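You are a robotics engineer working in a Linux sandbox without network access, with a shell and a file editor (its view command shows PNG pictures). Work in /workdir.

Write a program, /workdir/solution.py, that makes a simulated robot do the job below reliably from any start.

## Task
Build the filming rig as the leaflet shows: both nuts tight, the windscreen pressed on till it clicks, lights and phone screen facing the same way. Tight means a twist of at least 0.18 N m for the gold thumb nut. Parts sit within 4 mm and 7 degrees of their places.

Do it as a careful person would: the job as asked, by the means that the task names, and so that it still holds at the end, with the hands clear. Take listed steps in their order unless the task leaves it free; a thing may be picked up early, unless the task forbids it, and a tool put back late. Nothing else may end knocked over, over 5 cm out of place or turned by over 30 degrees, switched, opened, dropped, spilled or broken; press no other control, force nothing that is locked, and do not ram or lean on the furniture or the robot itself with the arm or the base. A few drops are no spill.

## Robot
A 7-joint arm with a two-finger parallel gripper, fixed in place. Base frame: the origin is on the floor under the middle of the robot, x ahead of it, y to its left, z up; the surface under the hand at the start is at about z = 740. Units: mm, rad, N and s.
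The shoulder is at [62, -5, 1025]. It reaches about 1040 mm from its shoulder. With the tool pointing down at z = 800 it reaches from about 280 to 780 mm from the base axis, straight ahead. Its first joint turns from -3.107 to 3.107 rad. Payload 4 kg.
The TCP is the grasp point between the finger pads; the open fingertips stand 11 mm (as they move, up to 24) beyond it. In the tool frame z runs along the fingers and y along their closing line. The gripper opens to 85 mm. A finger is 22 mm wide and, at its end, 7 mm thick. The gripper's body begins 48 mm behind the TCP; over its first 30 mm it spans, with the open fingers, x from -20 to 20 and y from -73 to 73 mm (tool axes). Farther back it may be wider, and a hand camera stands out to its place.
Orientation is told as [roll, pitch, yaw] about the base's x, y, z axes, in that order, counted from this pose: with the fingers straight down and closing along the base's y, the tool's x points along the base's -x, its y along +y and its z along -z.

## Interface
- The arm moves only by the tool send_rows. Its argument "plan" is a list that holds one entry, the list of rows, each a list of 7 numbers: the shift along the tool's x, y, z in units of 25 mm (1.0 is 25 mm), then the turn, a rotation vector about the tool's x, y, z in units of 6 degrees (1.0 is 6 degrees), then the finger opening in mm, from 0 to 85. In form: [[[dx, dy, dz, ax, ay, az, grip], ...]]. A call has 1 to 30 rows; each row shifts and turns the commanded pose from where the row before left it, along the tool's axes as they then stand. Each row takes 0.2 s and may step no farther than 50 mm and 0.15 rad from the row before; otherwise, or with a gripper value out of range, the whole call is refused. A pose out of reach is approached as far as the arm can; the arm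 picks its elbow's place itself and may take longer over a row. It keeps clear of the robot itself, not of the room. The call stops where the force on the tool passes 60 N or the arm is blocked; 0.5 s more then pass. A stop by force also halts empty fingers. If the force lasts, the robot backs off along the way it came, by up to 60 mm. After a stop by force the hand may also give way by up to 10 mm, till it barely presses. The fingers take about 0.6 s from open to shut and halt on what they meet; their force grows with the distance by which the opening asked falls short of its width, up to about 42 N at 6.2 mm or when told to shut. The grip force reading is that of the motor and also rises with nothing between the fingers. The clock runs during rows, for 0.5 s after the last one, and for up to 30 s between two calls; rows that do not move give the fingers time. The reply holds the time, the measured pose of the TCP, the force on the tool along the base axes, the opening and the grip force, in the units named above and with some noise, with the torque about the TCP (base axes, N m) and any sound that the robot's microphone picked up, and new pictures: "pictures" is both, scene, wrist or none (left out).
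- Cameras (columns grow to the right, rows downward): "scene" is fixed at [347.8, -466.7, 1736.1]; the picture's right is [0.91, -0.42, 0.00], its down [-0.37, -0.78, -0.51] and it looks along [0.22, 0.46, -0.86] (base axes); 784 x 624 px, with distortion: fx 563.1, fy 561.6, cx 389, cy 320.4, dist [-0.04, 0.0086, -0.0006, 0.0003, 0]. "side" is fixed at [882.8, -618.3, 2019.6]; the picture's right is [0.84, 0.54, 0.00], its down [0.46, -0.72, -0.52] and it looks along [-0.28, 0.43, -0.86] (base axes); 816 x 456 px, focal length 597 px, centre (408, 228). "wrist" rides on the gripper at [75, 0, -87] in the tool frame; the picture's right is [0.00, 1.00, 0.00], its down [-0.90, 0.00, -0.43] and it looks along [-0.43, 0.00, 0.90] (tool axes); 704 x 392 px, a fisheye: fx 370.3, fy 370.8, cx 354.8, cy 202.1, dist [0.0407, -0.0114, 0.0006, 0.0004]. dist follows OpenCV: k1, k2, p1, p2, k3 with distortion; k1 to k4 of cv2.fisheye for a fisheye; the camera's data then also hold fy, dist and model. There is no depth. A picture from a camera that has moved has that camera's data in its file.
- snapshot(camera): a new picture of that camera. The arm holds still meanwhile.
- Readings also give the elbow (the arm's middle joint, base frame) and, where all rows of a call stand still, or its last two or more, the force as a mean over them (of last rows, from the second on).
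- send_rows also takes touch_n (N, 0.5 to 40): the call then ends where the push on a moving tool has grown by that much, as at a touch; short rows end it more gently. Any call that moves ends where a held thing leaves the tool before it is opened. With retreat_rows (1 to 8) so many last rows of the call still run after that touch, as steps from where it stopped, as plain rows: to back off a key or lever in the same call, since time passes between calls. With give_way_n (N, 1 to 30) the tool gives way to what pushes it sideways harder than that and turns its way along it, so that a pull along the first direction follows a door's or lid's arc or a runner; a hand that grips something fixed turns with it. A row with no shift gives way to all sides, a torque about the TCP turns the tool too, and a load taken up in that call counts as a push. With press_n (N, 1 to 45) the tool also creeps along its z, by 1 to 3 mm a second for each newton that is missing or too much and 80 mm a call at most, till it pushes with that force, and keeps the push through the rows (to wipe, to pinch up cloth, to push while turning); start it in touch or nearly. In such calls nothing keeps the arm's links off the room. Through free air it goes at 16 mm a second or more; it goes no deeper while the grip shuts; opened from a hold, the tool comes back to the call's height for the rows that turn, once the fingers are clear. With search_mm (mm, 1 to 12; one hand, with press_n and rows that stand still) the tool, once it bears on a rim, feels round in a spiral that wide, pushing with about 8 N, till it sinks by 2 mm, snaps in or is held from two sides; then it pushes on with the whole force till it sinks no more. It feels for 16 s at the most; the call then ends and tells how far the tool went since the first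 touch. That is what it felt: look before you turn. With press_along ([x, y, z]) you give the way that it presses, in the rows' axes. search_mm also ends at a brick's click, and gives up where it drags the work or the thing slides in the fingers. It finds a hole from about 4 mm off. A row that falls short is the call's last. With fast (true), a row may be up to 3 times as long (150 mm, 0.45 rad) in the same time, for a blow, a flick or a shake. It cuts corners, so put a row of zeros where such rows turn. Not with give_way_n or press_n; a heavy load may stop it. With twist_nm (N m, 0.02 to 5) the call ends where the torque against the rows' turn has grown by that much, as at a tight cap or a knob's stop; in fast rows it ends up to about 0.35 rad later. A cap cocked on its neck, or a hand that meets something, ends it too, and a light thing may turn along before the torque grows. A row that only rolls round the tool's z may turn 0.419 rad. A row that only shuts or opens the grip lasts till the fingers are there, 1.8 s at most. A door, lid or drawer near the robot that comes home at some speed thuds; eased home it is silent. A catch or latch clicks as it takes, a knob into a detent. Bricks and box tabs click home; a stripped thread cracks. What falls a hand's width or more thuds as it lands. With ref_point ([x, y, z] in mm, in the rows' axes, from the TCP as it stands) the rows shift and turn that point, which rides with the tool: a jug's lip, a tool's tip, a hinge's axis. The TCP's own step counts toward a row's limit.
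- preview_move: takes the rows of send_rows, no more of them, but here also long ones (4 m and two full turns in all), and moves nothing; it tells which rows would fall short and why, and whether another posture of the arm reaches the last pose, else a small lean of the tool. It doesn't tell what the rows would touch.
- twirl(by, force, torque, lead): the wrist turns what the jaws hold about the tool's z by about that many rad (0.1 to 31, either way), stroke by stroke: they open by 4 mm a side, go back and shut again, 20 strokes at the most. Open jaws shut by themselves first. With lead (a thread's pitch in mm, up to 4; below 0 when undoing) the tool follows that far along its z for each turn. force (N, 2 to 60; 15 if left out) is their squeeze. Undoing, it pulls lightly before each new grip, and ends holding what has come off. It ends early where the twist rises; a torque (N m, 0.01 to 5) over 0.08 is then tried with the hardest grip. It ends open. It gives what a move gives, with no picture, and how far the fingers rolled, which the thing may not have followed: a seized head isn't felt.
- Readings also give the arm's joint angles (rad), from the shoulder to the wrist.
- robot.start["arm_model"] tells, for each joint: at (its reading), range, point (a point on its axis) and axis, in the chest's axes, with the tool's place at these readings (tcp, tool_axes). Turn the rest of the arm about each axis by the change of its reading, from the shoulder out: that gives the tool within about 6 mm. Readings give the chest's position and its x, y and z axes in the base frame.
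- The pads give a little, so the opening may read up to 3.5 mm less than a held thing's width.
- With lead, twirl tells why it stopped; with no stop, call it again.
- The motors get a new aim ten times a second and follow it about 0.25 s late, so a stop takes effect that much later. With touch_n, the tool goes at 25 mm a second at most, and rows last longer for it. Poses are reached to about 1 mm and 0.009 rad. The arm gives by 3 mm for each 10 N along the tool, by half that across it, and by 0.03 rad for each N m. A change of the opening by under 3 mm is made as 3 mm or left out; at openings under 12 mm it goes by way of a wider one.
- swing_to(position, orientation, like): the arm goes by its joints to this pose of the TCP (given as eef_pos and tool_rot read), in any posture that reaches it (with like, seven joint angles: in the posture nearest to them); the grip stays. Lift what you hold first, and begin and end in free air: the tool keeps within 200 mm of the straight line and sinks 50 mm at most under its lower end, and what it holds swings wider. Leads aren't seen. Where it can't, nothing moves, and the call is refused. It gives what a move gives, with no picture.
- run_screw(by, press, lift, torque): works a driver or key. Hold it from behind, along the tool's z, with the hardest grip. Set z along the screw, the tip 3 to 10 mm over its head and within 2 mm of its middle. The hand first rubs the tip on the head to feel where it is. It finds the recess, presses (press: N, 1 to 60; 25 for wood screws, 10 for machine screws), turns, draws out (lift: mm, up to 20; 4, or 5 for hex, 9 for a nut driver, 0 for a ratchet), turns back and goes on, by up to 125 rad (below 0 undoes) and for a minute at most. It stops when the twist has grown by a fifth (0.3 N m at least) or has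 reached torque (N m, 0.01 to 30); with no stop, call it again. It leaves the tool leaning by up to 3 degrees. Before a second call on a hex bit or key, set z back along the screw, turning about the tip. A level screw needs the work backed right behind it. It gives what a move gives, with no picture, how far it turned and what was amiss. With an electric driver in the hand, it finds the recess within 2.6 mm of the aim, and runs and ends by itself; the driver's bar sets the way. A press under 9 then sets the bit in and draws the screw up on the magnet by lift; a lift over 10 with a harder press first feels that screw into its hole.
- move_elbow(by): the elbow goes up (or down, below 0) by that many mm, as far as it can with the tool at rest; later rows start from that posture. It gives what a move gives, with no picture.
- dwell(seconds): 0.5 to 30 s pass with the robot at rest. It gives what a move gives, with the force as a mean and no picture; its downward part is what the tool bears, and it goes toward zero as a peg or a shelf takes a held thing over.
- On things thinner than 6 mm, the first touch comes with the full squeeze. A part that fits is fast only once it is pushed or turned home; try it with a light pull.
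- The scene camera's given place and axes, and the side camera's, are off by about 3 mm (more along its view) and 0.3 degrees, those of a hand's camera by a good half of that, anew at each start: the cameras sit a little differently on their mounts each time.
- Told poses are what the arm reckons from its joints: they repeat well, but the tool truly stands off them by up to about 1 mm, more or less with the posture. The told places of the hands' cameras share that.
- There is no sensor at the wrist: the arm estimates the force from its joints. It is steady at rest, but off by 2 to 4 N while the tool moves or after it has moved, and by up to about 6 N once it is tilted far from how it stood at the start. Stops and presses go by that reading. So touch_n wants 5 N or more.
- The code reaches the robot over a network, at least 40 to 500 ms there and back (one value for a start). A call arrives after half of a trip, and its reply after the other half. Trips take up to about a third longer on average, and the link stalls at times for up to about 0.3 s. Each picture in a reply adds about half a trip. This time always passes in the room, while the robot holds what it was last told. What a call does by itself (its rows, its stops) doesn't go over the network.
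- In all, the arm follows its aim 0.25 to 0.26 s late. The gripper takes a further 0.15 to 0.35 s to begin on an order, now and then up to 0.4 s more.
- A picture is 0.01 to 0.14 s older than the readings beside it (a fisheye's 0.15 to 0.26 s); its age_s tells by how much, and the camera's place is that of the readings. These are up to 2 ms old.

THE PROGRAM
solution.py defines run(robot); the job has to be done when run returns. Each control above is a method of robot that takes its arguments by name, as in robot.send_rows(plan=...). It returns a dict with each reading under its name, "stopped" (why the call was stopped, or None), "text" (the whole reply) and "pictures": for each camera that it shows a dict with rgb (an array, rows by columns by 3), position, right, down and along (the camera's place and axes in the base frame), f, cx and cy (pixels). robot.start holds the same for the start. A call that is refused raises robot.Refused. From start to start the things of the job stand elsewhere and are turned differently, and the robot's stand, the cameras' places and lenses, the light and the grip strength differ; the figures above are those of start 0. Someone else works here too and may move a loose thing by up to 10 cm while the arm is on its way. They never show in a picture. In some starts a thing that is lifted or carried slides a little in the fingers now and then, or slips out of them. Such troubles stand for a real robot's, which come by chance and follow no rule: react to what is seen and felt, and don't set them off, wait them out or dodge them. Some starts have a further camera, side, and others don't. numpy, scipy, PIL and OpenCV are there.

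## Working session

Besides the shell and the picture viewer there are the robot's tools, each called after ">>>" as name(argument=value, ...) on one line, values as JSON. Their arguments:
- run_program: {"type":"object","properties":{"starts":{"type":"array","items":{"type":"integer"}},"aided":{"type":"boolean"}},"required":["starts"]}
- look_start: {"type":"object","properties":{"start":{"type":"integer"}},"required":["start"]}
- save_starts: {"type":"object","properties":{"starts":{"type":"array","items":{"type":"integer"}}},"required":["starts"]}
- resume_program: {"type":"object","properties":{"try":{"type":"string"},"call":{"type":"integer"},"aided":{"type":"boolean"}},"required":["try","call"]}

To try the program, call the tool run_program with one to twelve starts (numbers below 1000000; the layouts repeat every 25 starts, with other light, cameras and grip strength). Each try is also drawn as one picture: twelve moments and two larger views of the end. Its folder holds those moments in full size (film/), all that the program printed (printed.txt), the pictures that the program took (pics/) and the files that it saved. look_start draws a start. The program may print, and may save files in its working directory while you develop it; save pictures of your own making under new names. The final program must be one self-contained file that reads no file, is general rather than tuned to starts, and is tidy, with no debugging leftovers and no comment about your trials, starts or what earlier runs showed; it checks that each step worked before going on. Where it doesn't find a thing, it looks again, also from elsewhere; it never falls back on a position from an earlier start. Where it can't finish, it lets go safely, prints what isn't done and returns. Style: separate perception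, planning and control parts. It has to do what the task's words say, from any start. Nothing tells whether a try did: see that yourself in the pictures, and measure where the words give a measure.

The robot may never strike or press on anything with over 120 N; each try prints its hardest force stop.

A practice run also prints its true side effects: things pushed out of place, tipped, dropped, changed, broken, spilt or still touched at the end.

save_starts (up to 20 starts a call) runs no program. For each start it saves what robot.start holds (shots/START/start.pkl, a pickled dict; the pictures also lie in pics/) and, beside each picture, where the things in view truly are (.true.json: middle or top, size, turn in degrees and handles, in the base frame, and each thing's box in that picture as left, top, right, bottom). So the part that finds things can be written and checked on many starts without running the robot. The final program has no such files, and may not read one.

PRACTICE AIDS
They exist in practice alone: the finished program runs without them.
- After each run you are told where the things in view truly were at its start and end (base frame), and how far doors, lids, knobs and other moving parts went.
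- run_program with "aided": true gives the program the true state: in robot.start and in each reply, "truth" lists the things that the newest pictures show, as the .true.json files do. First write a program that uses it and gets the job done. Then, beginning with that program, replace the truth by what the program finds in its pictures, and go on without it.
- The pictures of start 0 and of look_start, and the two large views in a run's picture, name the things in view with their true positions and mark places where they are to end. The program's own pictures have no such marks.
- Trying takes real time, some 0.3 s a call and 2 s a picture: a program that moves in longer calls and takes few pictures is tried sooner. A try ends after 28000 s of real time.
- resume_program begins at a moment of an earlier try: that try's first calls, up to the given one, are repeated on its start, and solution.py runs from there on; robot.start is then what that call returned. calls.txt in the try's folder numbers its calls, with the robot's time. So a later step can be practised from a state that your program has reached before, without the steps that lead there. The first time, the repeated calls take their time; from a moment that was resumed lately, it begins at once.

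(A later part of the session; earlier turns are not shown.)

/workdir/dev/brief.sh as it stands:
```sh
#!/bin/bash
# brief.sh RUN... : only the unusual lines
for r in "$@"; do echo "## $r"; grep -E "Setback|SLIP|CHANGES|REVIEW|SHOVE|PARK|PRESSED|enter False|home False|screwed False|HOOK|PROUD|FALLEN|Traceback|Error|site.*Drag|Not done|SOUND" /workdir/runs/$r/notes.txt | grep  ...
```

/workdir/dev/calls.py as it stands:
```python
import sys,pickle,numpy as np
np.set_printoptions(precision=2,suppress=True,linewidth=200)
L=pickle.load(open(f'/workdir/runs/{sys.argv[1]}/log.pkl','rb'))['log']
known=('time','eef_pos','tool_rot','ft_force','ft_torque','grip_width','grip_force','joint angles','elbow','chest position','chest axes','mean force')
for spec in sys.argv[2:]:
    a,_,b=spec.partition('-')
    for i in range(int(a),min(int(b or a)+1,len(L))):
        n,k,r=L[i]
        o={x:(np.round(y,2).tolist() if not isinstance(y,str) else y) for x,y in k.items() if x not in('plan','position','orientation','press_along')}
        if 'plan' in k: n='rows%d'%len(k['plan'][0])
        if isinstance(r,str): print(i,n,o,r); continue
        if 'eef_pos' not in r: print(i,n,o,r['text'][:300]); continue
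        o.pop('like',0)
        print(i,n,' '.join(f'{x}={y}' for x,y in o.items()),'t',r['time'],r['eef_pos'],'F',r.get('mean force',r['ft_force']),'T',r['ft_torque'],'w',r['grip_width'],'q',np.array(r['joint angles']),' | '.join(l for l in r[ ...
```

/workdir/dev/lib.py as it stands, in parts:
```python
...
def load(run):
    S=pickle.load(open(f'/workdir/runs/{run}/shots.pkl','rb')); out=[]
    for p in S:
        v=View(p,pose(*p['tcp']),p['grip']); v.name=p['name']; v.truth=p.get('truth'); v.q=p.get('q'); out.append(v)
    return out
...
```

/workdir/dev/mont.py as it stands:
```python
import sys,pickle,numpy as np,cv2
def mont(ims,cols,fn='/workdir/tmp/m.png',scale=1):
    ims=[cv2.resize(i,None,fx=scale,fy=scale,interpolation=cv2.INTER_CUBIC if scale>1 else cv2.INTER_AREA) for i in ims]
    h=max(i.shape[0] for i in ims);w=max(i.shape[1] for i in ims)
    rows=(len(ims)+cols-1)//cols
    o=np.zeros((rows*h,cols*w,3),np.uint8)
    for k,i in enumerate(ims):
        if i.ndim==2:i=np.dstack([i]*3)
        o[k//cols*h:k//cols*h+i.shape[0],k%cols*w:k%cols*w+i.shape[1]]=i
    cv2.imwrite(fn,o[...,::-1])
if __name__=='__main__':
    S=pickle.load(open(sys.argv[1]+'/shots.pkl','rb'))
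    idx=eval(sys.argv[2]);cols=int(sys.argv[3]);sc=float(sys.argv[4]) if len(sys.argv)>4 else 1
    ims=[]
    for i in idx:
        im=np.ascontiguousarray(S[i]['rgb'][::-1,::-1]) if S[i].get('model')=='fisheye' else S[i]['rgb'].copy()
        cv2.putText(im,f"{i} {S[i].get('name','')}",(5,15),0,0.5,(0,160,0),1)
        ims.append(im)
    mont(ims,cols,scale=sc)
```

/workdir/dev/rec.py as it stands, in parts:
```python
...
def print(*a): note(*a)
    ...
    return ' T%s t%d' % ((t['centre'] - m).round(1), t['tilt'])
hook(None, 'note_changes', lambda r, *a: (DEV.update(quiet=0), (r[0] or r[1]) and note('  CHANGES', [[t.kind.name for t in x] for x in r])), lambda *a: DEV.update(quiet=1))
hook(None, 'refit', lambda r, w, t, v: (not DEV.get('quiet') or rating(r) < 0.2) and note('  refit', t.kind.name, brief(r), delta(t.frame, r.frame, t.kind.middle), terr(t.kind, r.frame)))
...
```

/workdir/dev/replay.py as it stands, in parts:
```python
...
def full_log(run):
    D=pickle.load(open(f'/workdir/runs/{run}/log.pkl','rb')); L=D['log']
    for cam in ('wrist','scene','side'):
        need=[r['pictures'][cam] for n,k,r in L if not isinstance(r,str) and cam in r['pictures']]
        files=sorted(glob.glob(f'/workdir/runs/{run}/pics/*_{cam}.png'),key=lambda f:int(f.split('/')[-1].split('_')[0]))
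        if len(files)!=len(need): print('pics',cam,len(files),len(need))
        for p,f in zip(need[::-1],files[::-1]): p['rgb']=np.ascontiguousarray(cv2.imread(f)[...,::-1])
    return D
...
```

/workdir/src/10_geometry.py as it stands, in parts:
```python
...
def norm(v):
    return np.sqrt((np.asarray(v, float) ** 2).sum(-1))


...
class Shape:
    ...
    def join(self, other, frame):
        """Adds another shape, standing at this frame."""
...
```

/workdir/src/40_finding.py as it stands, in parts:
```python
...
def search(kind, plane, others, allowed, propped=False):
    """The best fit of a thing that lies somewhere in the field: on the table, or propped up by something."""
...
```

```bash
cd /workdir && sed -i "s/hook(None, 'note_changes', lambda r, \*a: /hook(None, 'note_changes', lambda r, *a, **k: /; s/lambda \*a: DEV.update(quiet=1))/lambda *a, **k: DEV.update(quiet=1))/" dev/rec.py && sed -i 's/| grep -v "SOUND.\*snap"/| grep -vE "SOUND.*snap|HOOK|keyword argument .doubt"/' dev/brief.sh; grep -E "ERR|MISS" tmp/sall.out | cut -c1-200; N=60 W=100 dev/brief.sh 023_start149 | tail -n +13; N=40 W=100 dev/brief.sh 023_start142
```

```text
start101 334s MISSING ring light pop shield microphone mount thumb nut leaflet fill light | ERR peg block e42 t0 y-180 | low 
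start103 38s  | ERR fill light e1 t-0 y-42 | low 
start104 32s  | ERR battery e356 t0 y77 | low battery 0.48/0.72
start106 26s  | ERR battery e325 t2 y-23 | low battery 0.53/0.54
start115 43s  | ERR battery e464 t0 y42 | low battery 0.48/0.61
start122 44s MISSING leaflet   | low 
[223] REVIEW
[367]   load SLIP [-5.51 -0.21  0.68] [0.07 0.02 0.08]  T[-1.   1.5  1.3] t3
[374]   enter False (0,) [False] short 12.55 [ 0.11 -0.46]
[383]   enter False (0,) [True] short 12.38 [-3.19  0.4 ]
[386]   load SLIP [-1.96 -0.2  -1.32] [ 0.06 -0.04  0.05]  T[-1.2  2.   0.3] t6
[393]   enter False (1.5,) [False] short 12.88 [-0.76 -2.34]
[401]   enter False (-1.5,) [False] short 13.79 [-0.45  0.79]
[413]   load SLIP [-3.07 -0.19  0.76] [ 0.06 -0.01  0.08]  T[-1.4  2.   0.2] t4
[421]   enter False (0,) [True] short 12.64 [-1.29  0.45]
[430]   enter False (3,) [False] short 12.09 [ 0.16 -2.55]
[437]   enter False (-3,) [False] short 12.57 [0.49 3.59]
[448]   load SLIP [-3.13  0.12  0.04] [-0.02  0.02 -0.06]  T[-1.4  2.1  0.5] t7
[456]   enter False (0,) [True] short 10.88 [ 1.7  -1.09]
[459]   load SLIP [-2.5  -0.22 -0.31] [ 0.08 -0.02  0.01]  T[-0.2  3.   2.5] t9
[466]   enter False (5,) [False] short 10.12 [-0.87 -4.39]
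[474]   enter False (-5,) [False] short 10.13 [1.14 5.5 ]
[475] Setback: the ring light did not go in.
[475] PARK
[485] Setback: the ring light is not where it should be.
[491] SHOVE ring light [-40.34 -38.84   0.  ] 0
[504] SHOVE ring light [-13.36 -54.38   0.  ] 0
[519] SHOVE ring light [-13.64 -54.31   0.  ] 0
[525] SHOVE ring light [-13.6  -54.32   0.  ] 0
[539] SHOVE ring light [-13.8  -54.27   0.  ] 0
[555] Not done: these parts are not fitted: ring light (step 5), microphone (step 6), phone (step 6)
## 023_start142
[141]   enter False (0,) [False] short 11.65 [ 0.23 -0.05]
[144]   load SLIP [ 0.66  0.06 -0.65] [-0.05 -1.6   0.24]  T[-1.9 -2.  -0.4] t2
[150]   enter False (0,) [True] short 11.76 [-0.73 -0.7 ]
[160]   enter False (1.5,) [False] short 12.01 [1.05 0.04]
[163]   load SLIP [-0.67 -0.02 -0.91] [ 0.03 -1.5   0.15]  T[-2.6 -3.8 -0.4] t1
[168]   enter False (-1.5,) [False] short 12.07 [-0.62 -0.34]
[186]   enter False (0,) [True] short 12.37 [0.3  0.26]
[197]   enter False (3,) [False] short 13.15 [ 2.77 -0.99]
[205]   enter False (-3,) [False] short 11.99 [-3.69  1.71]
[223]   enter False (0,) [True] short 12.12 [0.26 0.77]
[226]   load SLIP [-0.08 -0.03 -1.01] [ 0.03 -1.54  0.  ]  T[-2.7 -3.6 -0.4] t1
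[233]   enter False (5,) [False] short 13.66 [ 4.86 -2.44]
[241]   enter False (-5,) [False] short 13.09 [-4.84  1.97]
[242] Setback: the microphone mount did not go in.
[242] PARK
[252] REVIEW
[297]   enter False (0,) [False] short 11.98 [ 0.31 -0.14]
[306]   enter False (0,) [True] short 11.14 [-6.1  0.8]
[309]   load SLIP [ 3.5   0.05 -0.08] [-0.    8.83 -0.03]  T[-3.5 -3.7 -0.4] t9
[316]   enter False (1.5,) [False] short 14.56 [ 2.42 -0.76]
[324]   enter False (-1.5,) [False] short 12.98 [-0.63 -0.25]
[341]   enter False (0,) [True] short 13.07 [ 0.37 -0.15]
[351]   enter False (3,) [False] short 14.78 [ 2.31 -1.35]
[360]   enter False (-3,) [False] short 14.74 [-3.78  1.39]
[377]   enter False (0,) [True] short 14.94 [-6.32 -4.02]
[387]   enter False (5,) [False] short 14.88 [ 5.4  -2.58]
[395]   enter False (-5,) [False] short 14.71 [-4.56  2.32]
[396] Setback: the microphone mount did not go in.
[396] PARK
[406] REVIEW
[476]   enter False (0,) [False] short 10.25 [-0.4  -0.33]
[489]   home False -2.37
[500]   PRESSED phone cradle 30.0 short -0.3 []
[542]   load SLIP [-0.29 -0.03  1.32] [0.03 1.4  0.01]  T[-3.5  0.4  0.1] t0
[550]   enter False (0,) [False] short 13.43 [-0.09 -0.16]
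[553]   load SLIP [  7.91  -0.37 -14.23] [ 0.13 18.85 -0.15]  T[ 2.4 -2.2  0.3] t1
[553] Setback: the fill light sits badly in the fingers.
[553] PARK
[563] REVIEW
[600]   load SLIP [1.07 0.02 2.4 ] [ 0.04  1.76 -0.05]  T[-1.  -0.5  0.5] t3
```

```bash
cd /workdir && N=70 W=100 dev/brief.sh 023_start126
```

```text
## 023_start126
[20] site (np.float64(1.0), Drag(side=1, angle=0.17453292519943295, slide=0), ['microphone mount', '
[38] site (np.float64(1.0), Drag(side=1, angle=0.17453292519943295, slide=0), ['microphone mount', '
[136]   enter False (0,) [False] short 5.13 [0.83 0.45]
[148]   home False 2.06
[160]   PRESSED battery 35.0 short -1.44 []
[194]   PRESSED bar 20.0 short -0.83 []
[287]   load SLIP [ 2.51 -0.02 -2.81] [ 0.04 -0.11 -0.08]  T[ 0.6  0.2 -4.9] t0
[299]   home False 2.09
[313]   PRESSED fill light 20.0 short -2.01 []
[405]   load SLIP [-2.8  -0.    6.36] [-0.03 -0.   -0.03]  T[-1.9 -0.3  4.1] t1
[409]   enter False (0,) [False] short -7.28 [ 0.19 -0.09]
[414]   enter False (0,) [True] short -7.37 [ 0.4  -0.07]
[419]   enter False (1.5,) [False] short -7.39 [0.67 1.27]
[424]   enter False (-1.5,) [False] short -7.39 [ 1.12 -0.73]
[441]   enter False (0,) [True] short -5.13 [0.67 0.07]
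[446]   enter False (3,) [False] short -5.14 [0.2  2.15]
[451]   enter False (-3,) [False] short -5.05 [ 0.35 -1.07]
[469]   home False -4.72
[482]   PRESSED phone 25.0 short 0.29 []
[503]   enter False (0,) [False] short 48.09 [0.3  0.44]
[506]   load SLIP [-13.17  -0.07  -2.29] [ 0.04  0.01 -0.02]  T[-2.8 13.  -1.3] t1
[508]   load SLIP [ 1.5  -0.13  0.92] [ 0.09  1.51 -0.02]  T[-2.9 12.3 -0.4] t0
[515]   enter False (0,) [True] short 38.51 [0.35 2.88]
[518]   load SLIP [-0.77 -0.06  1.71] [ 0.04  0.02 -0.01]  T[-3.1 13.   1.6] t2
[529]   enter False (1.5,) [False] short 33.63 [1.09 0.45]
[532]   load SLIP [-1.39 -0.06  3.6 ] [ 0.05  0.   -0.  ]  T[-3.7 17.1  5.7] t6
[534]   load SLIP [-1.12 -0.02  2.73] [ 0.02  0.03 -0.  ]  T[-3.  18.   8.7] t6
[541]   enter False (-1.5,) [False] short 38.0 [ 0.03 -2.23]
[579]   home False 4.3
[580] SOUND thud
[587]   PRESSED light filter 22.0 short -11.5 ['heard: thud']
[592]   PRESSED light filter 29.7 short -11.5 ['heard: thud']
[606]   load SLIP [-2.65 -0.38  2.68] [0.21 0.02 0.02]  T[-1.8  2.5  0.1] t1
[615]   enter False (0,) [False] short 8.83 [2.13 0.36]
[629]   home False 7.55
[638]   PRESSED pop shield 20.0 short -11.21 []
[643]   PRESSED pop shield 27.0 short -11.31 []
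[644] Setback: the pop shield is not where it should be.
[650] REVIEW
[701] Setback: no way was found to take the pop shield.
[701] REVIEW
[737]   FALLEN light filter
[737] Setback: the light filter is not where it should be.
[743] REVIEW
[769] SHOVE light filter [-27.04 -49.04   0.  ] 25
[794] Setback: the fingers missed the light filter.
[794] REVIEW
[835] Setback: the light filter is not where it should be.
[842] REVIEW
[879] Setback: the fingers missed the light filter.
[879] REVIEW
[920] Setback: the light filter is not where it should be.
[927] REVIEW
[964] Setback: the fingers missed the light filter.
[964] REVIEW
[1005] Setback: the light filter is not where it should be.
[1012] REVIEW
[1049] Setback: the fingers missed the light filter.
[1049] REVIEW
[1090] Setback: the light filter is not where it should be.
[1097] REVIEW
[1134] Setback: the fingers missed the light filter.
[1134] REVIEW
[1175] Setback: the light filter is not where it should be.
[1183] Not done: these parts are not fitted: light filter (step 6), pop shield (step 7).
```

```bash
cd /workdir && awk -F'[][]' '$2>=118 && $2<=152' runs/023_start142/notes.txt | cut -c1-150; python3 dev/calls.py 023_start142 138-151 | cut -c1-125; cat dev/pics.py; cat dev/lib.py | head -50
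```

```text
[120]   seated thumb nut 0.38(0.69/0.65/32) [-0.96  0.49 -2.25] [-0.41 -0.14  0.  ]  T[-2.1 -0.3 -1.6] t0
[120] === seat 4 microphone mount t 617.4 cpu 48.93
[120] take microphone mount cost 0.15 w 32 tilt 24 up-tilt 8
[125]   refit microphone mount 0.75(0.78/1.00/145) [-0.02 -0.49 -0.67] [-0.02 -0.01 -0.33]  T[-1.  -0.9 -0. ] t32
[127]   refit microphone mount 0.77(0.80/0.99/279) [-0.02 -0.54 -0.49] [-0.05 -0.03  0.36]  T[-0.9 -0.3  0.4] t32
[129]   width 31.9
[130]   learn [-0.4  -0.06 -0.02] [ 0.07 -0.04  0.37]  T[-0.7 -0.1  0.5] t32
[134]   load  [1.11 0.02 0.  ] [ 0.02 -0.1  -0.01]  T[-1.8 -1.9 -0.4] t1
[134]   host bar 0.69(0.73/0.98/253) [ 0.11 -0.3  -0.04] [ 0.06 -0.1  -0.26]  T[-1.3 -0.7 -0.9] t0
[136]   load  [0.93 0.06 0.  ] [ 0.01 -0.16  0.08]  T[-1.6 -2.2  0.7] t1
[136]   host bar 0.69(0.72/0.98/424) [-0.3 -0.  -0.3] [-0.05 -0.06  0.01]  T[-1.  -0.7 -0.6] t0
[141]     push 18 felt 16.9 over floor 10.6
[141]   enter False (0,) [False] short 11.65 [ 0.23 -0.05]
[144]   load SLIP [ 0.66  0.06 -0.65] [-0.05 -1.6   0.24]  T[-1.9 -2.  -0.4] t2
[144]   host bar 0.71(0.73/0.99/599) [-0.07  0.01 -0.09] [-0.05 -0.16 -0.01]  T[-1.  -0.7 -0.5] t0
[149]     push 18 felt 17.3 over floor 11.3
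[150]   enter False (0,) [True] short 11.76 [-0.73 -0.7 ]
138 rows18 touch_n=8 t 656.1 [576.9, 194.9, 877.6] F [0.1, 1.4, 1.2] T [-0.27, -0.03, 0.09] w 31.7 q [ 0.43  0.67  0.03  1.47
139 rows4  t 657.5 [576.9, 194.9, 877.6] F [-3.93, -0.17, 13.71] T [-0.37, 0.14, 0.13] w 31.7 q [ 0.43  0.67  0.03  1.47  0.1
140 rows3  t 658.7 [577.2, 194.9, 877.5] F [-4.54, -0.61, 16.73] T [-0.39, 0.13, 0.14] w 31.7 q [ 0.44  0.67  0.03  1.47  0.1
141 rows2  t 659.7 [577.4, 194.9, 877.5] F [-0.2, 1.2, 3.2] T [-0.29, 0.0, 0.1] w 31.7 q [ 0.43  0.67  0.03  1.47  0.1   0.93
142 rows5  t 661.3 [576.8, 194.9, 898.6] F [1.0, 1.4, -0.5] T [-0.26, 0.32, 0.03] w 31.7 q [ 0.43  0.65  0.03  1.44  0.1   0.
143 rows1  t 662.1 [578.1, 194.0, 899.0] F [0.4, 1.3, -0.4] T [-0.36, 0.06, 0.12] w 31.7 q [ 0.43  0.65  0.03  1.43  0.09  0.
144 rows2 pictures=wrist t 663.1 [578.1, 194.1, 899.2] F [0.45, 1.24, -0.3] T [-0.35, 0.07, 0.11] w 31.7 q [ 0.43  0.65  0.03
145 rows2  t 665.0 [576.2, 195.3, 898.8] F [0.7, 1.6, -0.2] T [-0.24, 0.14, 0.01] w 31.7 q [ 0.45  0.63  0.04  1.47  0.12  0.
146 rows18 touch_n=8 t 667.9 [576.1, 195.1, 877.5] F [0.7, 1.0, 1.4] T [-0.3, 0.02, 0.17] w 31.7 q [ 0.45  0.66  0.04  1.5   
147 rows4  t 669.3 [576.1, 195.1, 877.4] F [-3.3, -0.64, 14.05] T [-0.4, 0.18, 0.21] w 31.7 q [ 0.45  0.66  0.04  1.5   0.12 
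148 rows3  t 670.5 [576.3, 195.1, 877.4] F [-4.1, -1.07, 17.02] T [-0.43, 0.22, 0.24] w 31.7 q [ 0.45  0.66  0.04  1.5   0.12
149 rows2  t 671.5 [576.5, 195.1, 877.4] F [0.3, 0.8, 3.4] T [-0.34, 0.05, 0.16] w 31.7 q [ 0.45  0.66  0.04  1.5   0.12  0.8
150 rows3 press_n=15 search_mm=3 t 688.7 [575.6, 194.6, 876.9] F [1.56, 0.24, 8.59] T [-0.34, -0.32, 0.02] w 31.2 q [ 0.46  0
151 rows4  t 690.1 [570.3, 194.1, 891.3] F [0.4, -0.1, -1.1] T [-0.21, 0.19, 0.1] w 31.2 q [ 0.46  0.64  0.05  1.49  0.11  0.
# pics.py RUN COLS SCALE CALL[:x0,y0,x1,y1]...
import sys; sys.path.insert(0,'/workdir/dev')
from replay import *; from mont import mont
L=full_log(sys.argv[1])['log']; ims=[]
for a in sys.argv[4:]:
    i,_,c=a.partition(':'); im=np.ascontiguousarray(L[int(i)][2]['pictures']['wrist']['rgb'])
    if c: x0,y0,x1,y1=map(int,c.split(',')); im=im[y0:y1,x0:x1].copy()
    cv2.putText(im,i,(3,12),0,.4,(0,160,0),1); ims.append(im)
mont(ims,int(sys.argv[2]),scale=float(sys.argv[3]))
import glob,pickle,sys,inspect,json,time
sys.path.insert(0,'/workdir/dev')
from mont import mont
for f in sorted(glob.glob('/workdir/src/*.py')): exec(compile(open(f).read(),f,'exec'))
np.set_printoptions(precision=2,suppress=True,linewidth=170)
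def load(run):
    S=pickle.load(open(f'/workdir/runs/{run}/shots.pkl','rb')); out=[]
    for p in S:
        v=View(p,pose(*p['tcp']),p['grip']); v.name=p['name']; v.truth=p.get('truth'); v.q=p.get('q'); out.append(v)
    return out
def overlay(v,items,scale=3,pad=15,crop=True,size=None):
    P=[]
    for shape,T in items:
        p=apply(T,shape.contours(apply(inv(T),v.eye))[0]); P.append(v.project(p))
    P=np.vstack(P); P=P[v.inside(P,0)]
    if crop and len(P): lo=np.maximum(P.min(0)-pad,0).astype(int); hi=np.minimum(P.max(0)+pad,v.size).astype(int)
    else: lo=np.array([0,0]);hi=v.size
    if size: scale=size/max(hi-lo)
    im=cv2.resize(v.rgb[lo[1]:hi[1],lo[0]:hi[0]],None,fx=scale,fy=scale,interpolation=cv2.INTER_CUBIC)
    for p in (P-lo+.5)*scale-.5: cv2.circle(im,(int(p[0]*16),int(p[1]*16)),14,(0,255,0),-1,cv2.LINE_AA,4)
    return np.ascontiguousarray(im[::-1,::-1]) if v.fisheye else im
def rectify(v,T,o,ex,ey,xr,yr,ppm=8,grid=5):
    xs=np.arange(xr[0],xr[1],1/ppm);ys=np.arange(yr[1],yr[0],-1/ppm)
    P=np.asarray(o,float)+xs[None,:,None]*ex+ys[:,None,None]*ey
    im=cv2.remap(v.rgb,v.project(apply(T,P)).astype(np.float32),None,cv2.INTER_CUBIC)
    for x in range(int(np.ceil(xr[0]/grid))*grid,int(xr[1]),grid):
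        for y in range(int(np.ceil(yr[0]/grid))*grid,int(yr[1]),grid):
            c=(int(round((x-xr[0])*ppm)),int(round((yr[1]-y)*ppm)))
            cv2.circle(im,c,2 if x%(2*grid)==0 and y%(2*grid)==0 else 1,(0,200,0),-1)
        if x%(2*grid)==0: cv2.putText(im,str(x),(int((x-xr[0])*ppm)-10,12),0,.4,(0,130,0),1)
    for y in range(int(np.ceil(yr[0]/grid/2))*2*grid,int(yr[1]),2*grid): cv2.putText(im,str(y),(0,int((yr[1]-y)*ppm)+4),0,.4,(0,130,0),1)
    return im
def flat(x,y,z,yaw): return pose((x,y,z),turn(Z*yaw*DEG))
class Ob:
    def __init__(s,fn,T,views,free='',st=None,**P):
        s.fn=fn;s.T=T;s.T0=T;s.views=views;s.P={k:float(p.default) for k,p in inspect.signature(fn).parameters.items()};s.P.update(P);s.P0=dict(s.P)
        s.free=list(s.P) if free=='*' else free.split(); s.st=springs((20,20,.3),(.003,.003,.2)) if st is None else st
def bundle(obs,he=None,fit_he=True,vs=(0.3,0.001),reaches=(7,5,4,3,2,2,2),psig=1.0,verbose=True):
    views=list({id(v):v for o in obs for v in o.views}.values())
    he=np.zeros(6) if he is None else np.array(he,float); vd={id(v):np.zeros(6) for v in views}
    n=6; vi={}
    for v in views: vi[id(v)]=n;n+=6
    for o in obs: o.i=n;n+=6+len(o.free)
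    tw=lambda t:pose(t[:3],turn(t[3:]))
    for reach in reaches:
        for v in views: v.frame=v.told@tw(he)@tw(vd[id(v)]); v.cache.pop('hand',None)
        K=np.zeros((n,n));st=np.zeros(n);C=[];G=[];W=[]
        K[:6,:6]=springs(2.,.006) if fit_he else springs(1e-4,1e-7); st[:6]=he if fit_he else 0
        for v in views: i=vi[id(v)];K[i:i+6,i:i+6]=springs(*vs);st[i:i+6]=vd[id(v)]
        for o in obs:
```

```bash
cd /workdir && python3 - <<'P'
import pickle,numpy as np
D=pickle.load(open('runs/023_start142/log.pkl','rb'));L=D['log']
for i in (127,130,136,144,153):
    r=L[i][2]
    for t in r.get('truth',[]):
        if 'mount' in t['name'] or ('bar' in t['name'] and i==136): print(i,{k:v for k,v in t.items() if k not in('box','boxes','name')})
P
sed -n '/^def mount_shape/,/^MIC_FOOT/p' src/20_parts.py
```

```text
127 {'centre': [333.0, 40.0, 760.0], 'size': [32.0, 64.0, 61.0], 'yaw': -153.0, 'tilt': 32, 'foot_top_z': [717.0, 802.0]}
130 {'centre': [333.0, 40.0, 760.0], 'size': [32.0, 64.0, 61.0], 'yaw': -153.0, 'tilt': 32, 'foot_top_z': [717.0, 803.0]}
136 {'centre': [526.0, 88.0, 814.0], 'size': [390.0, 30.0, 16.0], 'yaw': -117.0, 'tilt': 0, 'foot_top_z': [806.0, 822.0]}
136 {'centre': [593.0, 184.0, 872.0], 'size': [32.0, 64.0, 61.0], 'yaw': 55.0, 'tilt': 1, 'foot_top_z': [840.0, 903.0]}
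144 {'centre': [593.0, 184.0, 871.0], 'size': [32.0, 64.0, 61.0], 'yaw': 54.0, 'tilt': 2, 'foot_top_z': [839.0, 903.0]}
153 {'centre': [585.0, 183.0, 864.0], 'size': [32.0, 64.0, 61.0], 'yaw': 50.0, 'tilt': 2, 'foot_top_z': [832.0, 896.0]}
def mount_shape():
    shape = pegged('red', 11.6).rod(32, (11.6, 46), bevel=0.3).mouth((0, 0, 46), 26.5, 13.25)
    shape.box(10, (-32.5, -14), (12, 19.5), bevel=0.3).box(15, (-47.5, -32.5), (12, 27.7), bevel=0.3)
    return shape.mouth((0, -40, 27.7), 6.4)


def pop_shield_shape():
    shape = Shape(3, 'dark').box(6, 6, (-14, 1), bevel=0.5).box(12, 12, (0, 2.5), bevel=0.3).rod(5.3, (2.5, 50))
    shape.prism((0, 0, 76), (54, 6, 54), 'y', 27, 1)
    for side in (1, -1):
        shape.mouth((0, 3 * side, 76), 45.8, 22.9, side * Y, weight=0.4)
    return shape


def peg_block_shape():
    shape = Shape(6, 'wood').box(310, 60, (0, 22), corner=5, bevel=0.5)
    for x in (-50, 8, 70):
        shape.mouth((x, 0, 22), 12.4)
    return shape


def leaflet_shape():
    lean = turn(-35 * DEG * X)
    shape = Shape(12).box(420, (-96, -95), (0, 1)).box(416, (-90, 96), (0, 1), weight=0)
    for side in (1, -1):
        shape.prism((side * 209.5, -37.5, 82), (1, 1, 200), rot=lean)
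    shape.prism((0, 0, 133.5), (416, 1, 320), rot=lean, weight=0)
    shape.prism((0, 12, 125), (416, 30, 280), rot=lean, weight=0)
    return shape.prism((0, -75.5, 27.6), (414, 3, 58), rot=lean, colour='paper', weight=0)


PLATE_TOP, BAY_TOP, POST_X, POST_TOP, STUD_TOP, BAR_TOP = 14.0, 22.0, 70.0, 66.0, 91.0, 16.0

TABLE = Kind('table', Shape(25, 'grey').box(1200, 800, (0, 0.2)), 2)
LEAFLET = Kind('leaflet', leaflet_shape())
PEG_BLOCK = Kind('peg block', peg_block_shape())
SLOTTED_BLOCK = Kind('slotted block', Shape(5, 'wood').box(162, 52, (0, 24), bevel=0.5), 2)
BASE = Kind('base', base_shape(), 2)
BATTERY = Kind('battery', Shape(4, 'white').box(90, 46, (0, 24), corner=4.5, bevel=4), 2, (-Z, Y),
               (Hold(Y, 46, (0, 0, 13), (7, 3, 0)), Hold(Z, 24, (0, 0, 12), (10, 4), 3)))
BAR = Kind('bar', bar_shape(), 2, (-Z,), (Hold(Y, 30, (0, 0, 8), (6, 4, 2, 0)),))
NUT = Kind('thumb nut', Shape(2.5, 'gold').rod(28, (0, 15), bevel=1.5).mouth((0, 0, 0), 9, 4.5, -Z), 0, (-Z, Z, X),
           (Hold(None, 28, (0, 0, 8), (5.5, 3.5)),))
RING_LIGHT = Kind('ring light', pegged('dark', 17).hoop(81 * Z, 130, 86, 18.4, 4.3, 'grey'), 1, (Y, -Y),
                  (Hold(Y, 18.4, (0, 0, 135), (14,)), Hold(X, 22, (54, 0, 81), (8, 3, -1), 3),
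                   Hold(X, 22, (-54, 0, 81), (8, 3, -1), 3)), {-1: 'white', 1: 'dark'})
CRADLE = Kind('phone cradle', cradle_shape(), 2, (-Z, Y + 0.02 * Z, Z, X, X - Z),
              (Hold(X, 77, (0, 0, 37), (12, 6, 2, -1)), Hold(Y, 18, (30, 0, 38), (10, 4), 2),
               Hold(Y, 18, (-30, 0, 38), (10, 4), 2)))
FILL_LIGHT = Kind('fill light', fill_light_shape(), 1, (-Z, -Y, Y + 0.02 * Z, X, -X, Z),
                  (Hold(X, 62, (0, 0, 54), (5, 2, -1)), Hold(X, 62, (0, 0, 42), (8, 2, -1)),
                   Hold(Y, 13.1, (0, 2.25, 50), (10, 4), 1), Hold(Y, 20.4, (26, -1.4, 48), (12,), 1.5),
                   Hold(Y, 20.4, (-26, -1.4, 48), (12,), 1.5)), {-1: 'any'})
MOUNT = Kind('microphone mount', mount_shape(), 1, ((0, -0.53, -0.85), (1, -0.2, 0), (-1, -0.2, 0), Z, -Z),
             (Hold(X, 32, (0, 0, 32), (12, 7, 2)), Hold(Y, 32, (0, 0, 38), (8, 4, 0), 2)))
FILTER = Kind('light filter', Shape(3, 'yellow').box(54, 3, (0, 45), axis='y', corner=1)
              .box(23.5, 3, (38, 68), axis='y', corner=5), 2, (Y,),
              (Hold(Y, 3, (0, 0, 59), (8, 5, 2)), Hold(X, 23.5, (0, 0, 58), (6, 0, -4, -7), 4)))
MICROPHONE = Kind('microphone', Shape(3, 'any').rod(21.6, (0, 72)).rod(21.6, (72, 102), bevel=3.5, colour='dusk')
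                  .rod(21, (101, 102.4), weight=0, colour='grey'), 0, (-Z, X),
                  (Hold(None, 21.6, (0, 0, 85), (12, 6, 1)),))
PHONE = Kind('phone', Shape(4, 'purple').box(68, 9, (0, 136), axis='y', corner=9, bevel=2)
             .mouth((0, -4.5, 68), 62.4, 6, -Y, depth=127), 1, (Y, -Y),
             (Hold(X, 68, (0, 0, 116), (14,)), Hold(Y, 9, (0, 0, 118), (14,), 0.5),
              Hold(X, 68, (0, 0, 80), (2, -1, -4), 3)), {-1: 'not purple'})
POP_SHIELD = Kind('pop shield', pop_shield_shape(), 2, (Y + 0.03 * Z,),
                  (Hold(Y, 6, (0, 0, 88), (12, 6)), Hold(X, 54, (0, 0, 76), (8, 1, -2, -5.5), 3)))
WINDSCREEN = Kind('windscreen', Shape(3, 'orange').rod(40, (0, 40), bevel=(0.5, 9.5)).mouth((0, 0, 0), 22, 11, -Z),
                  0, (-Z, Z, X), (Hold(None, 40, (0, 0, 24), (12, 8, 3)),))

# Where the blocks keep parts: the part, the block, and the place in the block's frame.
STORES = [(kind, PEG_BLOCK, (x, 0, 22)) for kind in (RING_LIGHT, POP_SHIELD) for x in (135, -135)]
STORES += [(kind, SLOTTED_BLOCK, (side * x, 0, 6))
           for kind, x in ((PHONE, 61), (FILTER, -9), (MICROPHONE, -55)) for side in (1, -1)]


@dataclass(eq=False)
class Seat:
    """Where the leaflet puts a part, in its host's frame. Within one panel of the leaflet the order is free."""
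    panel: int
    kind: Kind
    host: Kind
    place: tuple
    entry: float    # how deep the part enters
    push: float     # N that it may be pushed home with, without tipping the rig


MIC_FOOT, WINDSCREEN_FOOT = 16.0, 78.0
```

```bash
cd /workdir && cat > dev/entries.py <<'P'
# entries.py KIND RUN... : true yaw/tilt of the load against the bar at each picture while it is held
import pickle,sys,re,numpy as np
for run in sys.argv[2:]:
    L=pickle.load(open(f'/workdir/runs/{run}/log.pkl','rb'))['log']; cur=None; out=''; bar=None
    for line in open(f'/workdir/runs/{run}/notes.txt'):
        m=re.match(r'\[(\d+)\] +(\w+)(.*)',line)
        if not m: continue
        i=int(m[1])
        if m[2]=='take':
            cur=sys.argv[1] in m[3]
            if cur: out+='\n '+run[-3:]+' [%d]'%i+re.sub('.*cost \S+','',m[3])+':'
        if not isinstance(L[i][2],str):
            for t in L[i][2].get('truth') or []:
                if 'bar' in t['name']: bar=t
        if cur and m[2] in('load','learn'):
            t=[t for t in L[i][2].get('truth',[]) if sys.argv[1] in t['name']]
            if t and m[2]=='load': out+=' %s(y%d t%d)'%('S' if 'SLIP' in line else '',(t[0]['yaw']-bar['yaw']+45)%90-45,t[0]['tilt'])
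        if cur and m[2]=='enter': out+=' '+m[3][1]+re.search(r'short (\S+)',line)[1]
        if cur and m[2] in('lay','PARK'): out+=' '+m[2]
    print('\n'.join(l[:230] for l in out.split('\n')[1:]))
P
python3 dev/entries.py mount 022_start125 022_start142 $(cd runs; ls -d 023*); python3 dev/entries.py 'ring light' 023_start149 023_start125 023_start130 023_start148; python3 dev/pics.py 023_start142 3 0.9 130:200,100,500,392 134:200,100,500,392 136:200,100,500,392
```

```text
 125 [130] w 32 tilt 2 up-tilt 30: lay (y-28 t32)
 125 [151] w 32 tilt 24 up-tilt 8: (y0 t0) (y0 t0) T0.08
 142 [144] w 32 tilt 24 up-tilt 8: (y0 t0) (y0 t0) T-0.52
 125 [129] w 32 tilt 2 up-tilt 30: lay (y-28 t32)
 125 [150] w 32 tilt 24 up-tilt 8: (y0 t0) (y0 t0) T-0.32
 126 [55] w 32 tilt 24 up-tilt 52: lay (y29 t32)
 126 [242] w 32 tilt 9 up-tilt 23:
 126 [247] w 32 tilt 9 up-tilt 23: (y0 t0) (y0 t0) T-0.05
 128 [185] w 32 tilt 17 up-tilt 15: (y0 t0) (y0 t0) T-0.32
 130 [153] w 32 tilt 17 up-tilt 15: (y0 t0) (y0 t0) T0.13
 142 [120] w 32 tilt 24 up-tilt 8: (y-8 t1) (y-8 t1) F11.65 S(y-9 t2) F11.76 (y-13 t2) (y-13 t1) F12.01 S(y-13 t1) F12.07 (y-13 t0) (y-13 t0) F12.37 (y-12 t1) (y-13 t0) F13.15 (y-13 t1) F11.99 (y-13 t0) (y-13 t0) F12.12 S(y-12 t1)
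 142 [276] w 32 tilt 9 up-tilt 23: (y-6 t1) (y-6 t1) F11.98 (y-9 t0) F11.14 S(y-12 t9) (y-13 t1) F14.56 (y-12 t1) F12.98 (y-12 t1) (y-12 t1) F13.07 (y-12 t0) (y-13 t1) F14.78 (y-13 t0) F14.74 (y-13 t0) (y-13 t0) F14.94 (y-13 t0) (
 142 [430] w 32 tilt 9 up-tilt 23: (y0 t0) (y0 t1) T-0.1
 143 [140] w 32 tilt 9 up-tilt 23: (y0 t1) (y1 t0) T-0.19
 148 [194] w 32 tilt 6 up-tilt 38: (y1 t0) (y1 t0) T-0.05
 149 [271] w 32 tilt 17 up-tilt 15: (y-1 t0) (y-1 t0) T-1.47
 149 [351] w 18.4 tilt 8 up-tilt 8: (y0 t0) S(y-1 t3) (y-1 t3) F12.55 (y-1 t3) F12.38 S(y0 t6) (y-1 t6) F12.88 (y-1 t6) F13.79 (y0 t4) S(y-1 t4) (y-1 t4) F12.64 (y0 t5) (y-1 t4) F12.09 (y-1 t4) F12.57 S(y0 t7) (y-1 t6) F10.88 S(y-
 125 [251] w 18.4 tilt 7 up-tilt 8: (y0 t0) (y0 t0) T-1.88
 130 [229] w 18.4 tilt 15 up-tilt 15: (y0 t1) (y0 t1) T-1.38
 148 [335] w 18.4 tilt 0 up-tilt 0: (y0 t1) (y0 t1) T-1.18/workdir/dev/entries.py:11: SyntaxWarning: invalid escape sequence '\S'
  if cur: out+='\n '+run[-3:]+' [%d]'%i+re.sub('.*cost \S+','',m[3])+':'
/workdir/dev/entries.py:11: SyntaxWarning: invalid escape sequence '\S'
  if cur: out+='\n '+run[-3:]+' [%d]'%i+re.sub('.*cost \S+','',m[3])+':'
```

View /workdir/tmp/m.png

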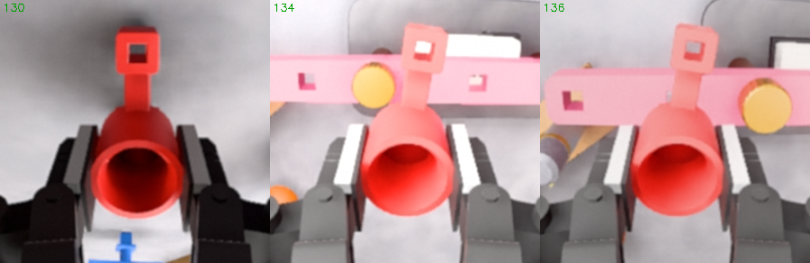

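```bash
cd /workdir && python3 - <<'P'
import pickle,glob,numpy as np
np.set_printoptions(precision=2,suppress=True,linewidth=170)
for f in sorted(glob.glob('runs/0[12][90]_*/log.pkl'))+['runs/023_start149/log.pkl']:
    r=pickle.load(open(f,'rb'))['log'][0][2]; p=r['pictures']['scene']
    print(f.split('/')[1][-3:],np.array(p['position']).round(),np.array(p['along']),round(p['f']),round(2*p['cx']),round(2*p['cy']),'d',round(np.linalg.norm(np.array(p['position'])-[62,-5,1025])),'side' in r['pictures'])
P
cat src/30_camera.py
```

```text
100 [  72. -643. 1425.] [ 0.53  0.64 -0.56] 646 778 641 d 753 True
101 [ 349. -560. 1519.] [ 0.22  0.66 -0.72] 606 778 641 d 796 True
102 [ 151.  512. 1675.] [ 0.39 -0.43 -0.81] 670 778 641 d 835 True
103 [ 330. -383. 1690.] [ 0.17  0.5  -0.85] 536 778 641 d 811 True
104 [ 100.  542. 1596.] [ 0.45 -0.48 -0.75] 563 778 641 d 791 True
105 [  65. -771. 1465.] [ 0.44  0.64 -0.63] 658 778 641 d 883 True
106 [ 223. -608. 1480.] [ 0.39  0.66 -0.65] 696 778 641 d 773 True
107 [  39. -738. 1847.] [ 0.38  0.58 -0.72] 820 778 641 d 1101 True
108 [-118.  483. 1557.] [ 0.66 -0.37 -0.65] 722 778 641 d 744 True
109 [ 202. -388. 1624.] [ 0.4   0.43 -0.81] 692 778 641 d 725 True
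110 [ -10. -608. 1470.] [ 0.53  0.6  -0.6 ] 722 778 641 d 753 True
111 [ 346. -836. 1890.] [ 0.16  0.64 -0.75] 820 778 641 d 1233 True
112 [ 376. -560. 1684.] [ 0.14  0.53 -0.83] 682 778 641 d 917 True
113 [ 283.  621. 1672.] [ 0.26 -0.52 -0.81] 513 778 641 d 927 True
114 [ 240. -891. 1794.] [ 0.21  0.69 -0.7 ] 820 778 641 d 1186 True
115 [  10. -869. 1584.] [ 0.41  0.73 -0.55] 820 778 641 d 1030 True
116 [-255. -842. 1565.] [ 0.58  0.37 -0.73] 615 778 641 d 1045 True
117 [ 119.  527. 1705.] [ 0.47 -0.44 -0.77] 704 778 641 d 865 True
118 [-238.  433. 1687.] [ 0.62 -0.01 -0.78] 599 778 641 d 849 True
119 [ 219. -266. 1692.] [ 0.39  0.35 -0.85] 682 778 641 d 733 True
120 [ -38. -483. 1494.] [ 0.59  0.44 -0.68] 725 778 641 d 677 True
121 [  -12. -1035.  1609.] [ 0.41  0.74 -0.53] 820 778 641 d 1186 True
122 [ 123. -655. 1443.] [ 0.43  0.68 -0.59] 721 778 641 d 775 True
123 [ 596. -847. 1749.] [-0.14  0.74 -0.66] 820 778 641 d 1233 True
149 [ 114.  352. 1671.] [ 0.44 -0.33 -0.84] 783 778 641 d 740 True

# =====================================================================================
# Perception: pictures, and fitting the shapes' lines to their edges
# =====================================================================================

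# Hue and its leeway in degrees, range of saturation, range of brightness against the table's.
COLOURS = {
    'pink': (342, 18, (0.08, 0.9), (0, 9)), 'blue': (217, 16, (0.25, 2), (0, 9)), 'red': (3, 11, (0.35, 2), (0, 9)),
    'yellow': (50, 14, (0.3, 2), (0, 9)), 'orange': (23, 12, (0.42, 2), (0, 9)), 'wood': (33, 12, (0.13, 0.9), (0, 9)),
    'purple': (270, 25, (0.15, 2), (0.3, 9)), 'copper': (16, 18, (0.1, 2), (0, 9)), 'gold': (46, 13, (0.13, 2), (0, 9)),
    'white': (0, 999, (-1, 0.15), (0.9, 9)), 'paper': (0, 999, (-1, 0.2), (1.05, 9)),
    'grey': (0, 999, (-1, 0.25), (-1, 9)), 'dark': (0, 999, (-1, 2), (-1, 0.7)), 'dusk': (0, 999, (-1, 0.35), (-1, 0.9)),
    'any': (0, 999, (-1, 2), (-1, 9)),
}


def camera_frame(picture):
    u, _, vt = np.linalg.svd(np.array([picture[k] for k in ('right', 'down', 'along')], float).T)
    return pose(picture['position'], u @ vt)


class View:
    """One picture with its camera; a picture of the hand camera also knows where the hand stood."""

    def __init__(self, picture, tool=None, opening=None, load=None):
        self.rgb = np.ascontiguousarray(picture['rgb'], np.uint8)
        self.told = camera_frame(picture)
        self.frame = self.told
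        self.focal = np.array([picture['f'], picture.get('fy', picture['f'])], float)
        self.middle = np.array([picture['cx'], picture['cy']], float) - PIXEL_MIDDLE
        self.dist = np.array(picture.get('dist', np.zeros(5)), float)
        self.fisheye = picture.get('model') == 'fisheye'
        self.size = np.array(self.rgb.shape[1::-1])
        self.tool, self.opening, self.load = tool, opening, load or Solids()
        self.cache = {}

    @property
    def eye(self):
        return self.frame[:3, 3]

    def correct(self, mount_error):
        self.frame = self.told @ mount_error
        self.cache.pop('hand', None)

    def set_load(self, solids):
        self.load = solids
        self.cache.pop('hand', None)

    def from_hand(self, squash=1.0):
        """The same picture with the tool frame as its world, in which the load is narrower by this factor."""
        view = copy.copy(self)
        view.frame, view.tool = inv(self.tool) @ self.frame, np.eye(4)
        view.cache = {'hand': view.silhouette(finger_shape(self.opening).solids, 1)}
        view.focal = self.focal * (squash, 1)
        return view

    def project(self, points):
        q = (np.asarray(points, float) - self.eye) @ self.frame[:3, :3]
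        k = self.dist
        if self.fisheye:
            radius = np.maximum(np.hypot(q[..., 0], q[..., 1]), 1e-9)
            angle = np.minimum(np.arctan2(radius, q[..., 2]), 1.5)
            s = angle ** 2
            flat = q[..., :2] * (angle * (1 + s * (k[0] + s * (k[1] + s * (k[2] + s * k[3])))) / radius)[..., None]
        else:
            flat = np.clip(q[..., :2] / np.maximum(q[..., 2:], 1e-3), -2, 2)
            x, y = flat[..., 0], flat[..., 1]
            s = x * x + y * y
            gain = 1 + s * (k[0] + s * (k[1] + s * k[4]))
            flat = np.stack([x * gain + 2 * k[2] * x * y + k[3] * (s + 2 * x * x),
                             y * gain + k[2] * (s + 2 * y * y) + 2 * k[3] * x * y], -1)
        return flat * self.focal + self.middle

    def rays(self, pixels):
        flat = ((np.asarray(pixels, float) - self.middle) / self.focal).reshape(-1, 1, 2)
        undistort = cv2.fisheye.undistortPoints if self.fisheye else cv2.undistortPoints
        flat = undistort(flat, np.eye(3), self.dist).reshape(-1, 2)
        return unit(np.column_stack([flat, np.ones(len(flat))])) @ self.frame[:3, :3].T

    def on_level(self, pixels, z):
        rays = self.rays(pixels)
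        return self.eye + rays * ((z - self.eye[2]) / np.minimum(rays[:, 2:], -1e-3))

    def inside(self, pixels, border=3):
        return ((pixels >= border) & (pixels <= self.size - 1 - border)).all(-1)

    def flow(self, points):
        """The points' pixels, and the pixels' derivatives (n x 2 x 3) by the points."""
        pixels = self.project(points[:, None] + np.vstack([np.zeros(3), 0.01 * np.eye(3)]))
        return pixels[:, 0], (pixels[:, 1:] - pixels[:, :1]).transpose(0, 2, 1) / 0.01

    def open_at(self, pixels):
        """Which pixels are in the picture and not covered by the hand."""
        return self.inside(pixels) & (lookup(self.hand_mask(), pixels) == 0)

    def shows(self, points, others=None):
        """Which points are in the picture and hidden neither by the hand nor by the other solids."""
        seen = self.open_at(self.project(points))
        if others is not None and len(others) and seen.any():
            seen[seen] = ~others.crossed(self.eye, points[seen]).any(1)
        return seen

    def silhouette(self, solids, grow=0):
        mask = np.zeros(self.rgb.shape[:2], np.uint8)
        signs = np.array(list(itertools.product((-1, 0, 1), repeat=3)))
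        for centre, rot, half, corner in zip(solids.centre, solids.rot, solids.half, solids.corner):
            cut = 0.6 * corner
            points = np.vstack([signs * (half - cut * X), signs * (half - cut * Y)]) @ rot.T + centre
            points = points[(points - self.eye) @ self.frame[:3, 2] > 5]
            if len(points) > 2:
                cv2.fillConvexPoly(mask, cv2.convexHull(np.rint(self.project(points)).astype(np.int32)), 1)
        return cv2.dilate(mask, disc(grow)) if grow else mask

    def hand_mask(self):
        if 'hand' not in self.cache:
            self.cache['hand'] = (self.silhouette(finger_shape(self.opening).solids.moved(self.tool), 5)
                                  | self.silhouette(self.load.moved(self.tool), 4))
        return self.cache['hand']

    def tones(self):
        """Lightness and two colour differences, lightly smoothed."""
        if 'tones' not in self.cache:
            r, g, b = cv2.GaussianBlur(self.rgb.astype(np.float32), (0, 0), 0.6).transpose(2, 0, 1)
            self.cache['tones'] = np.dstack([(r + 2 * g + b) / 4, 0.6 * (r - g), 0.6 * ((r + g) / 2 - b)])
        return self.cache['tones']

    def likeness(self, colour):
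        """How much each pixel looks like the colour (0..1), with the grey table as the reference."""
        if colour.startswith('not '):
            return 1 - self.likeness(colour[4:])
        if 'hsv' not in self.cache:
            rgb = cv2.GaussianBlur(self.rgb.astype(np.float32), (0, 0), 0.8) + 4
            some = rgb[::4, ::4][self.hand_mask()[::4, ::4] == 0]
            plain = some[(np.ptp(some, axis=1) < 0.2 * some.max(1)) & (some.max(1) > 50)]
            grey = np.median(plain, axis=0) if len(plain) > 200 else np.full(3, 150, np.float32)
            self.cache['hsv'] = cv2.cvtColor(rgb / grey, cv2.COLOR_RGB2HSV)
            self.cache['glare'] = np.clip((np.median(rgb, axis=2) - 235) / 25, 0, 0.6)
            self.cache['bleach'] = np.clip((rgb.max(2) - 215) / 70, 0, 0.6)
        if colour not in self.cache:
            hue, saturation, value = self.cache['hsv'].transpose(2, 0, 1)
            middle, width, (pale, rich), (dim, bright) = COLOURS[colour]
            pale = pale * (1 - self.cache['bleach'])
            terms = [(width - np.abs((hue - middle + 180) % 360 - 180)) / 8, (saturation - pale) / 0.08,
                     (rich - saturation) / 0.08, (value - dim) / 0.25, (bright - value) / 0.25]
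            least, most = self.cache['glare'] if bright > 1 else 0, 0.75 if colour in ('grey', 'any') else 1
            self.cache[colour] = np.clip(np.minimum.reduce(terms) + 0.5, least, most).astype(np.float16)
        return self.cache[colour]

    def ridges(self):
        """How clearly each pixel lies on a sharp edge (0..1), across the columns and across the rows."""
        layers = []
        for dx, dy in ((1, 0), (0, 1)):
            power = (cv2.Sobel(self.tones(), -1, dx, dy) ** 2).sum(2) / 64
            near, wide = (np.ones((1 + n * dy, 1 + n * dx), np.uint8) for n in (2, 6))
            layers.append((power - cv2.erode(power, wide)) / (cv2.dilate(power, near) + 6))
        return np.dstack(layers)

    def edges_across(self, pixels, normals, reach):
        """Strength of the edges on a line through each pixel; gives the offsets and a row of strengths each."""
        offsets = np.arange(-reach - 1.5, reach + 1.6, 0.5)
        along = normals[:, ::-1] * (1, -1)
        grid = (pixels[:, None, None] + normals[:, None, None] * offsets[:, None]
                + along[:, None, None] * np.array([-2.0, -1, 0, 1, 2])[:, None, None]).astype(np.float32)
        tones = cv2.remap(self.tones(), grid.reshape(len(pixels), -1, 2), None, cv2.INTER_LINEAR,
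                          borderMode=cv2.BORDER_REPLICATE).reshape(len(pixels), 5, -1, 3).mean(1)
        return offsets[2:-2], norm(tones[:, 4:] + tones[:, 3:-1] - tones[:, 1:-3] - tones[:, :-4]) / 3


def disc(radius):
    return cv2.getStructuringElement(cv2.MORPH_ELLIPSE, (2 * radius + 1, 2 * radius + 1))


def lookup(image, pixels):
    index = np.rint(pixels).astype(int)
    return image[np.clip(index[..., 1], 0, image.shape[0] - 1), np.clip(index[..., 0], 0, image.shape[1] - 1)]


@dataclass
class Matches:
    """Line samples of a shape, paired with the picture's edges."""
    points: np.ndarray     # in the base frame
    slope: np.ndarray      # pixels across the line for each mm that the point moves
    gap: np.ndarray        # pixels from the line to the edge
    weight: np.ndarray     # of the line
    trust: np.ndarray      # 0..1, of the edge
    number: np.ndarray


def match_edges(view, shape, frame, reach, others=None, own_hand=False):
    """Looks up to `reach` pixels to both sides of each visible line for its edge."""
    points, along, _, weight, number = shape.contours(apply(inv(frame), view.eye))
    points, along = apply(frame, points), along @ frame[:3, :3].T
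    keep = view.inside(view.project(points)) if own_hand else view.shows(points, others)
    keep &= norm(np.cross(unit(points - view.eye), along)) > 0.25
    if keep.sum() < 4:
        return None
    points, along, weight, number = points[keep], along[keep], weight[keep], number[keep]
    pixels, flow = view.flow(points)
    run = np.einsum('nij,nj->ni', flow, along)
    normals = unit(run[:, ::-1] * (-1, 1))
    offsets, strength = view.edges_across(pixels, normals, reach)
    before, here, after = strength[:, :-2], strength[:, 1:-1], strength[:, 2:]
    trust = np.clip((here - 1.5) / 4, 0, 1) * (here >= before) * (here > after)
    best = (trust * here ** 0.3 * np.exp(-1.5 * (offsets[1:-1] / reach) ** 2)).argmax(1)
    rows = np.arange(len(best))
    before, here, after = before[rows, best], here[rows, best], after[rows, best]
    gap = offsets[1:-1][best] + np.clip(0.25 * (after - before) / np.maximum(2 * here - before - after, 1e-6), -0.5, 0.5)
    weight = weight * np.minimum(norm(run) * shape.step / 4, 1)
    return Matches(points, np.einsum('ni,nij->nj', normals, flow), gap, weight, trust[rows, best], number)


def twist_columns(matches, pivot):
    return np.hstack([matches.slope, np.cross(matches.points - pivot, matches.slope)])


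def twisted(frame, twist, pivot):
    return shifted(turned_about(frame, twist[3:], pivot), twist[:3])


def robust_step(columns, gap, weight, scale, stiffness, strain):
    """Least squares that discounts outliers, with springs (stiffness) that are already strained."""
    step = np.zeros(columns.shape[1])
    for softness in (2, 1.4, 1, 1):
        w = weight / (1 + ((gap - columns @ step) / (scale * softness)) ** 2) ** 2
        normal = columns.T @ (columns * w[:, None]) + stiffness
        step = np.linalg.solve(normal, columns.T @ (w * gap) - stiffness @ strain)
    return step, normal


def springs(shift, angle, rot=np.eye(3)):
    """Stiffness for a pose that may be off by these mm and radians along the axes of rot."""
    out = np.zeros((6, 6))
    out[:3, :3] = rot @ np.diag(np.broadcast_to(shift, 3) ** -2.0) @ rot.T
    out[3:, 3:] = rot @ np.diag(np.broadcast_to(angle, 3) ** -2.0) @ rot.T
    return out


@dataclass
class Fit:
    frame: np.ndarray
    score: float = 0.0      # share of the visible lines that lie on edges
    amount: float = 0.0     # how much line was visible
    normal: np.ndarray = None
    colour: float = 0.0     # share of the visible surface that has its colour


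def rating(fit):
    return fit.score * fit.colour * fit.amount / (fit.amount + 6)


def fit_pose(shape, frame, views, stiffness, reaches=(6, 4, 2.5, 2), others=None, anchor=None, middle=None):
    """Moves a shape until its lines lie on the edges of the views; springs tie its middle to the anchor pose."""
    middle = shape.solids.centre.mean(0) if middle is None else middle
    anchor = frame if anchor is None else anchor
    fit = Fit(frame)
    for reach in reaches:
        found = [m for m in (match_edges(v, shape, frame, reach, others) for v in views) if m]
        if not found:
            return Fit(frame)
        pivot = apply(frame, middle)
        columns = np.vstack([twist_columns(m, pivot) for m in found])
        gap, weight, trust = (np.concatenate([getattr(m, k) for m in found]) for k in ('gap', 'weight', 'trust'))
        strain = np.concatenate([pivot - apply(anchor, middle), rotvec_of(frame[:3, :3] @ anchor[:3, :3].T)])
        step, normal = robust_step(columns, gap, weight * trust, 0.4 * reach, stiffness, strain)
        frame = twisted(frame, step, pivot)
        hits = trust * np.exp(-0.5 * ((gap - columns @ step) / 0.8) ** 2)
        fit = Fit(frame, (weight * hits).sum() / weight.sum(), weight.sum(), normal)
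    return fit
```

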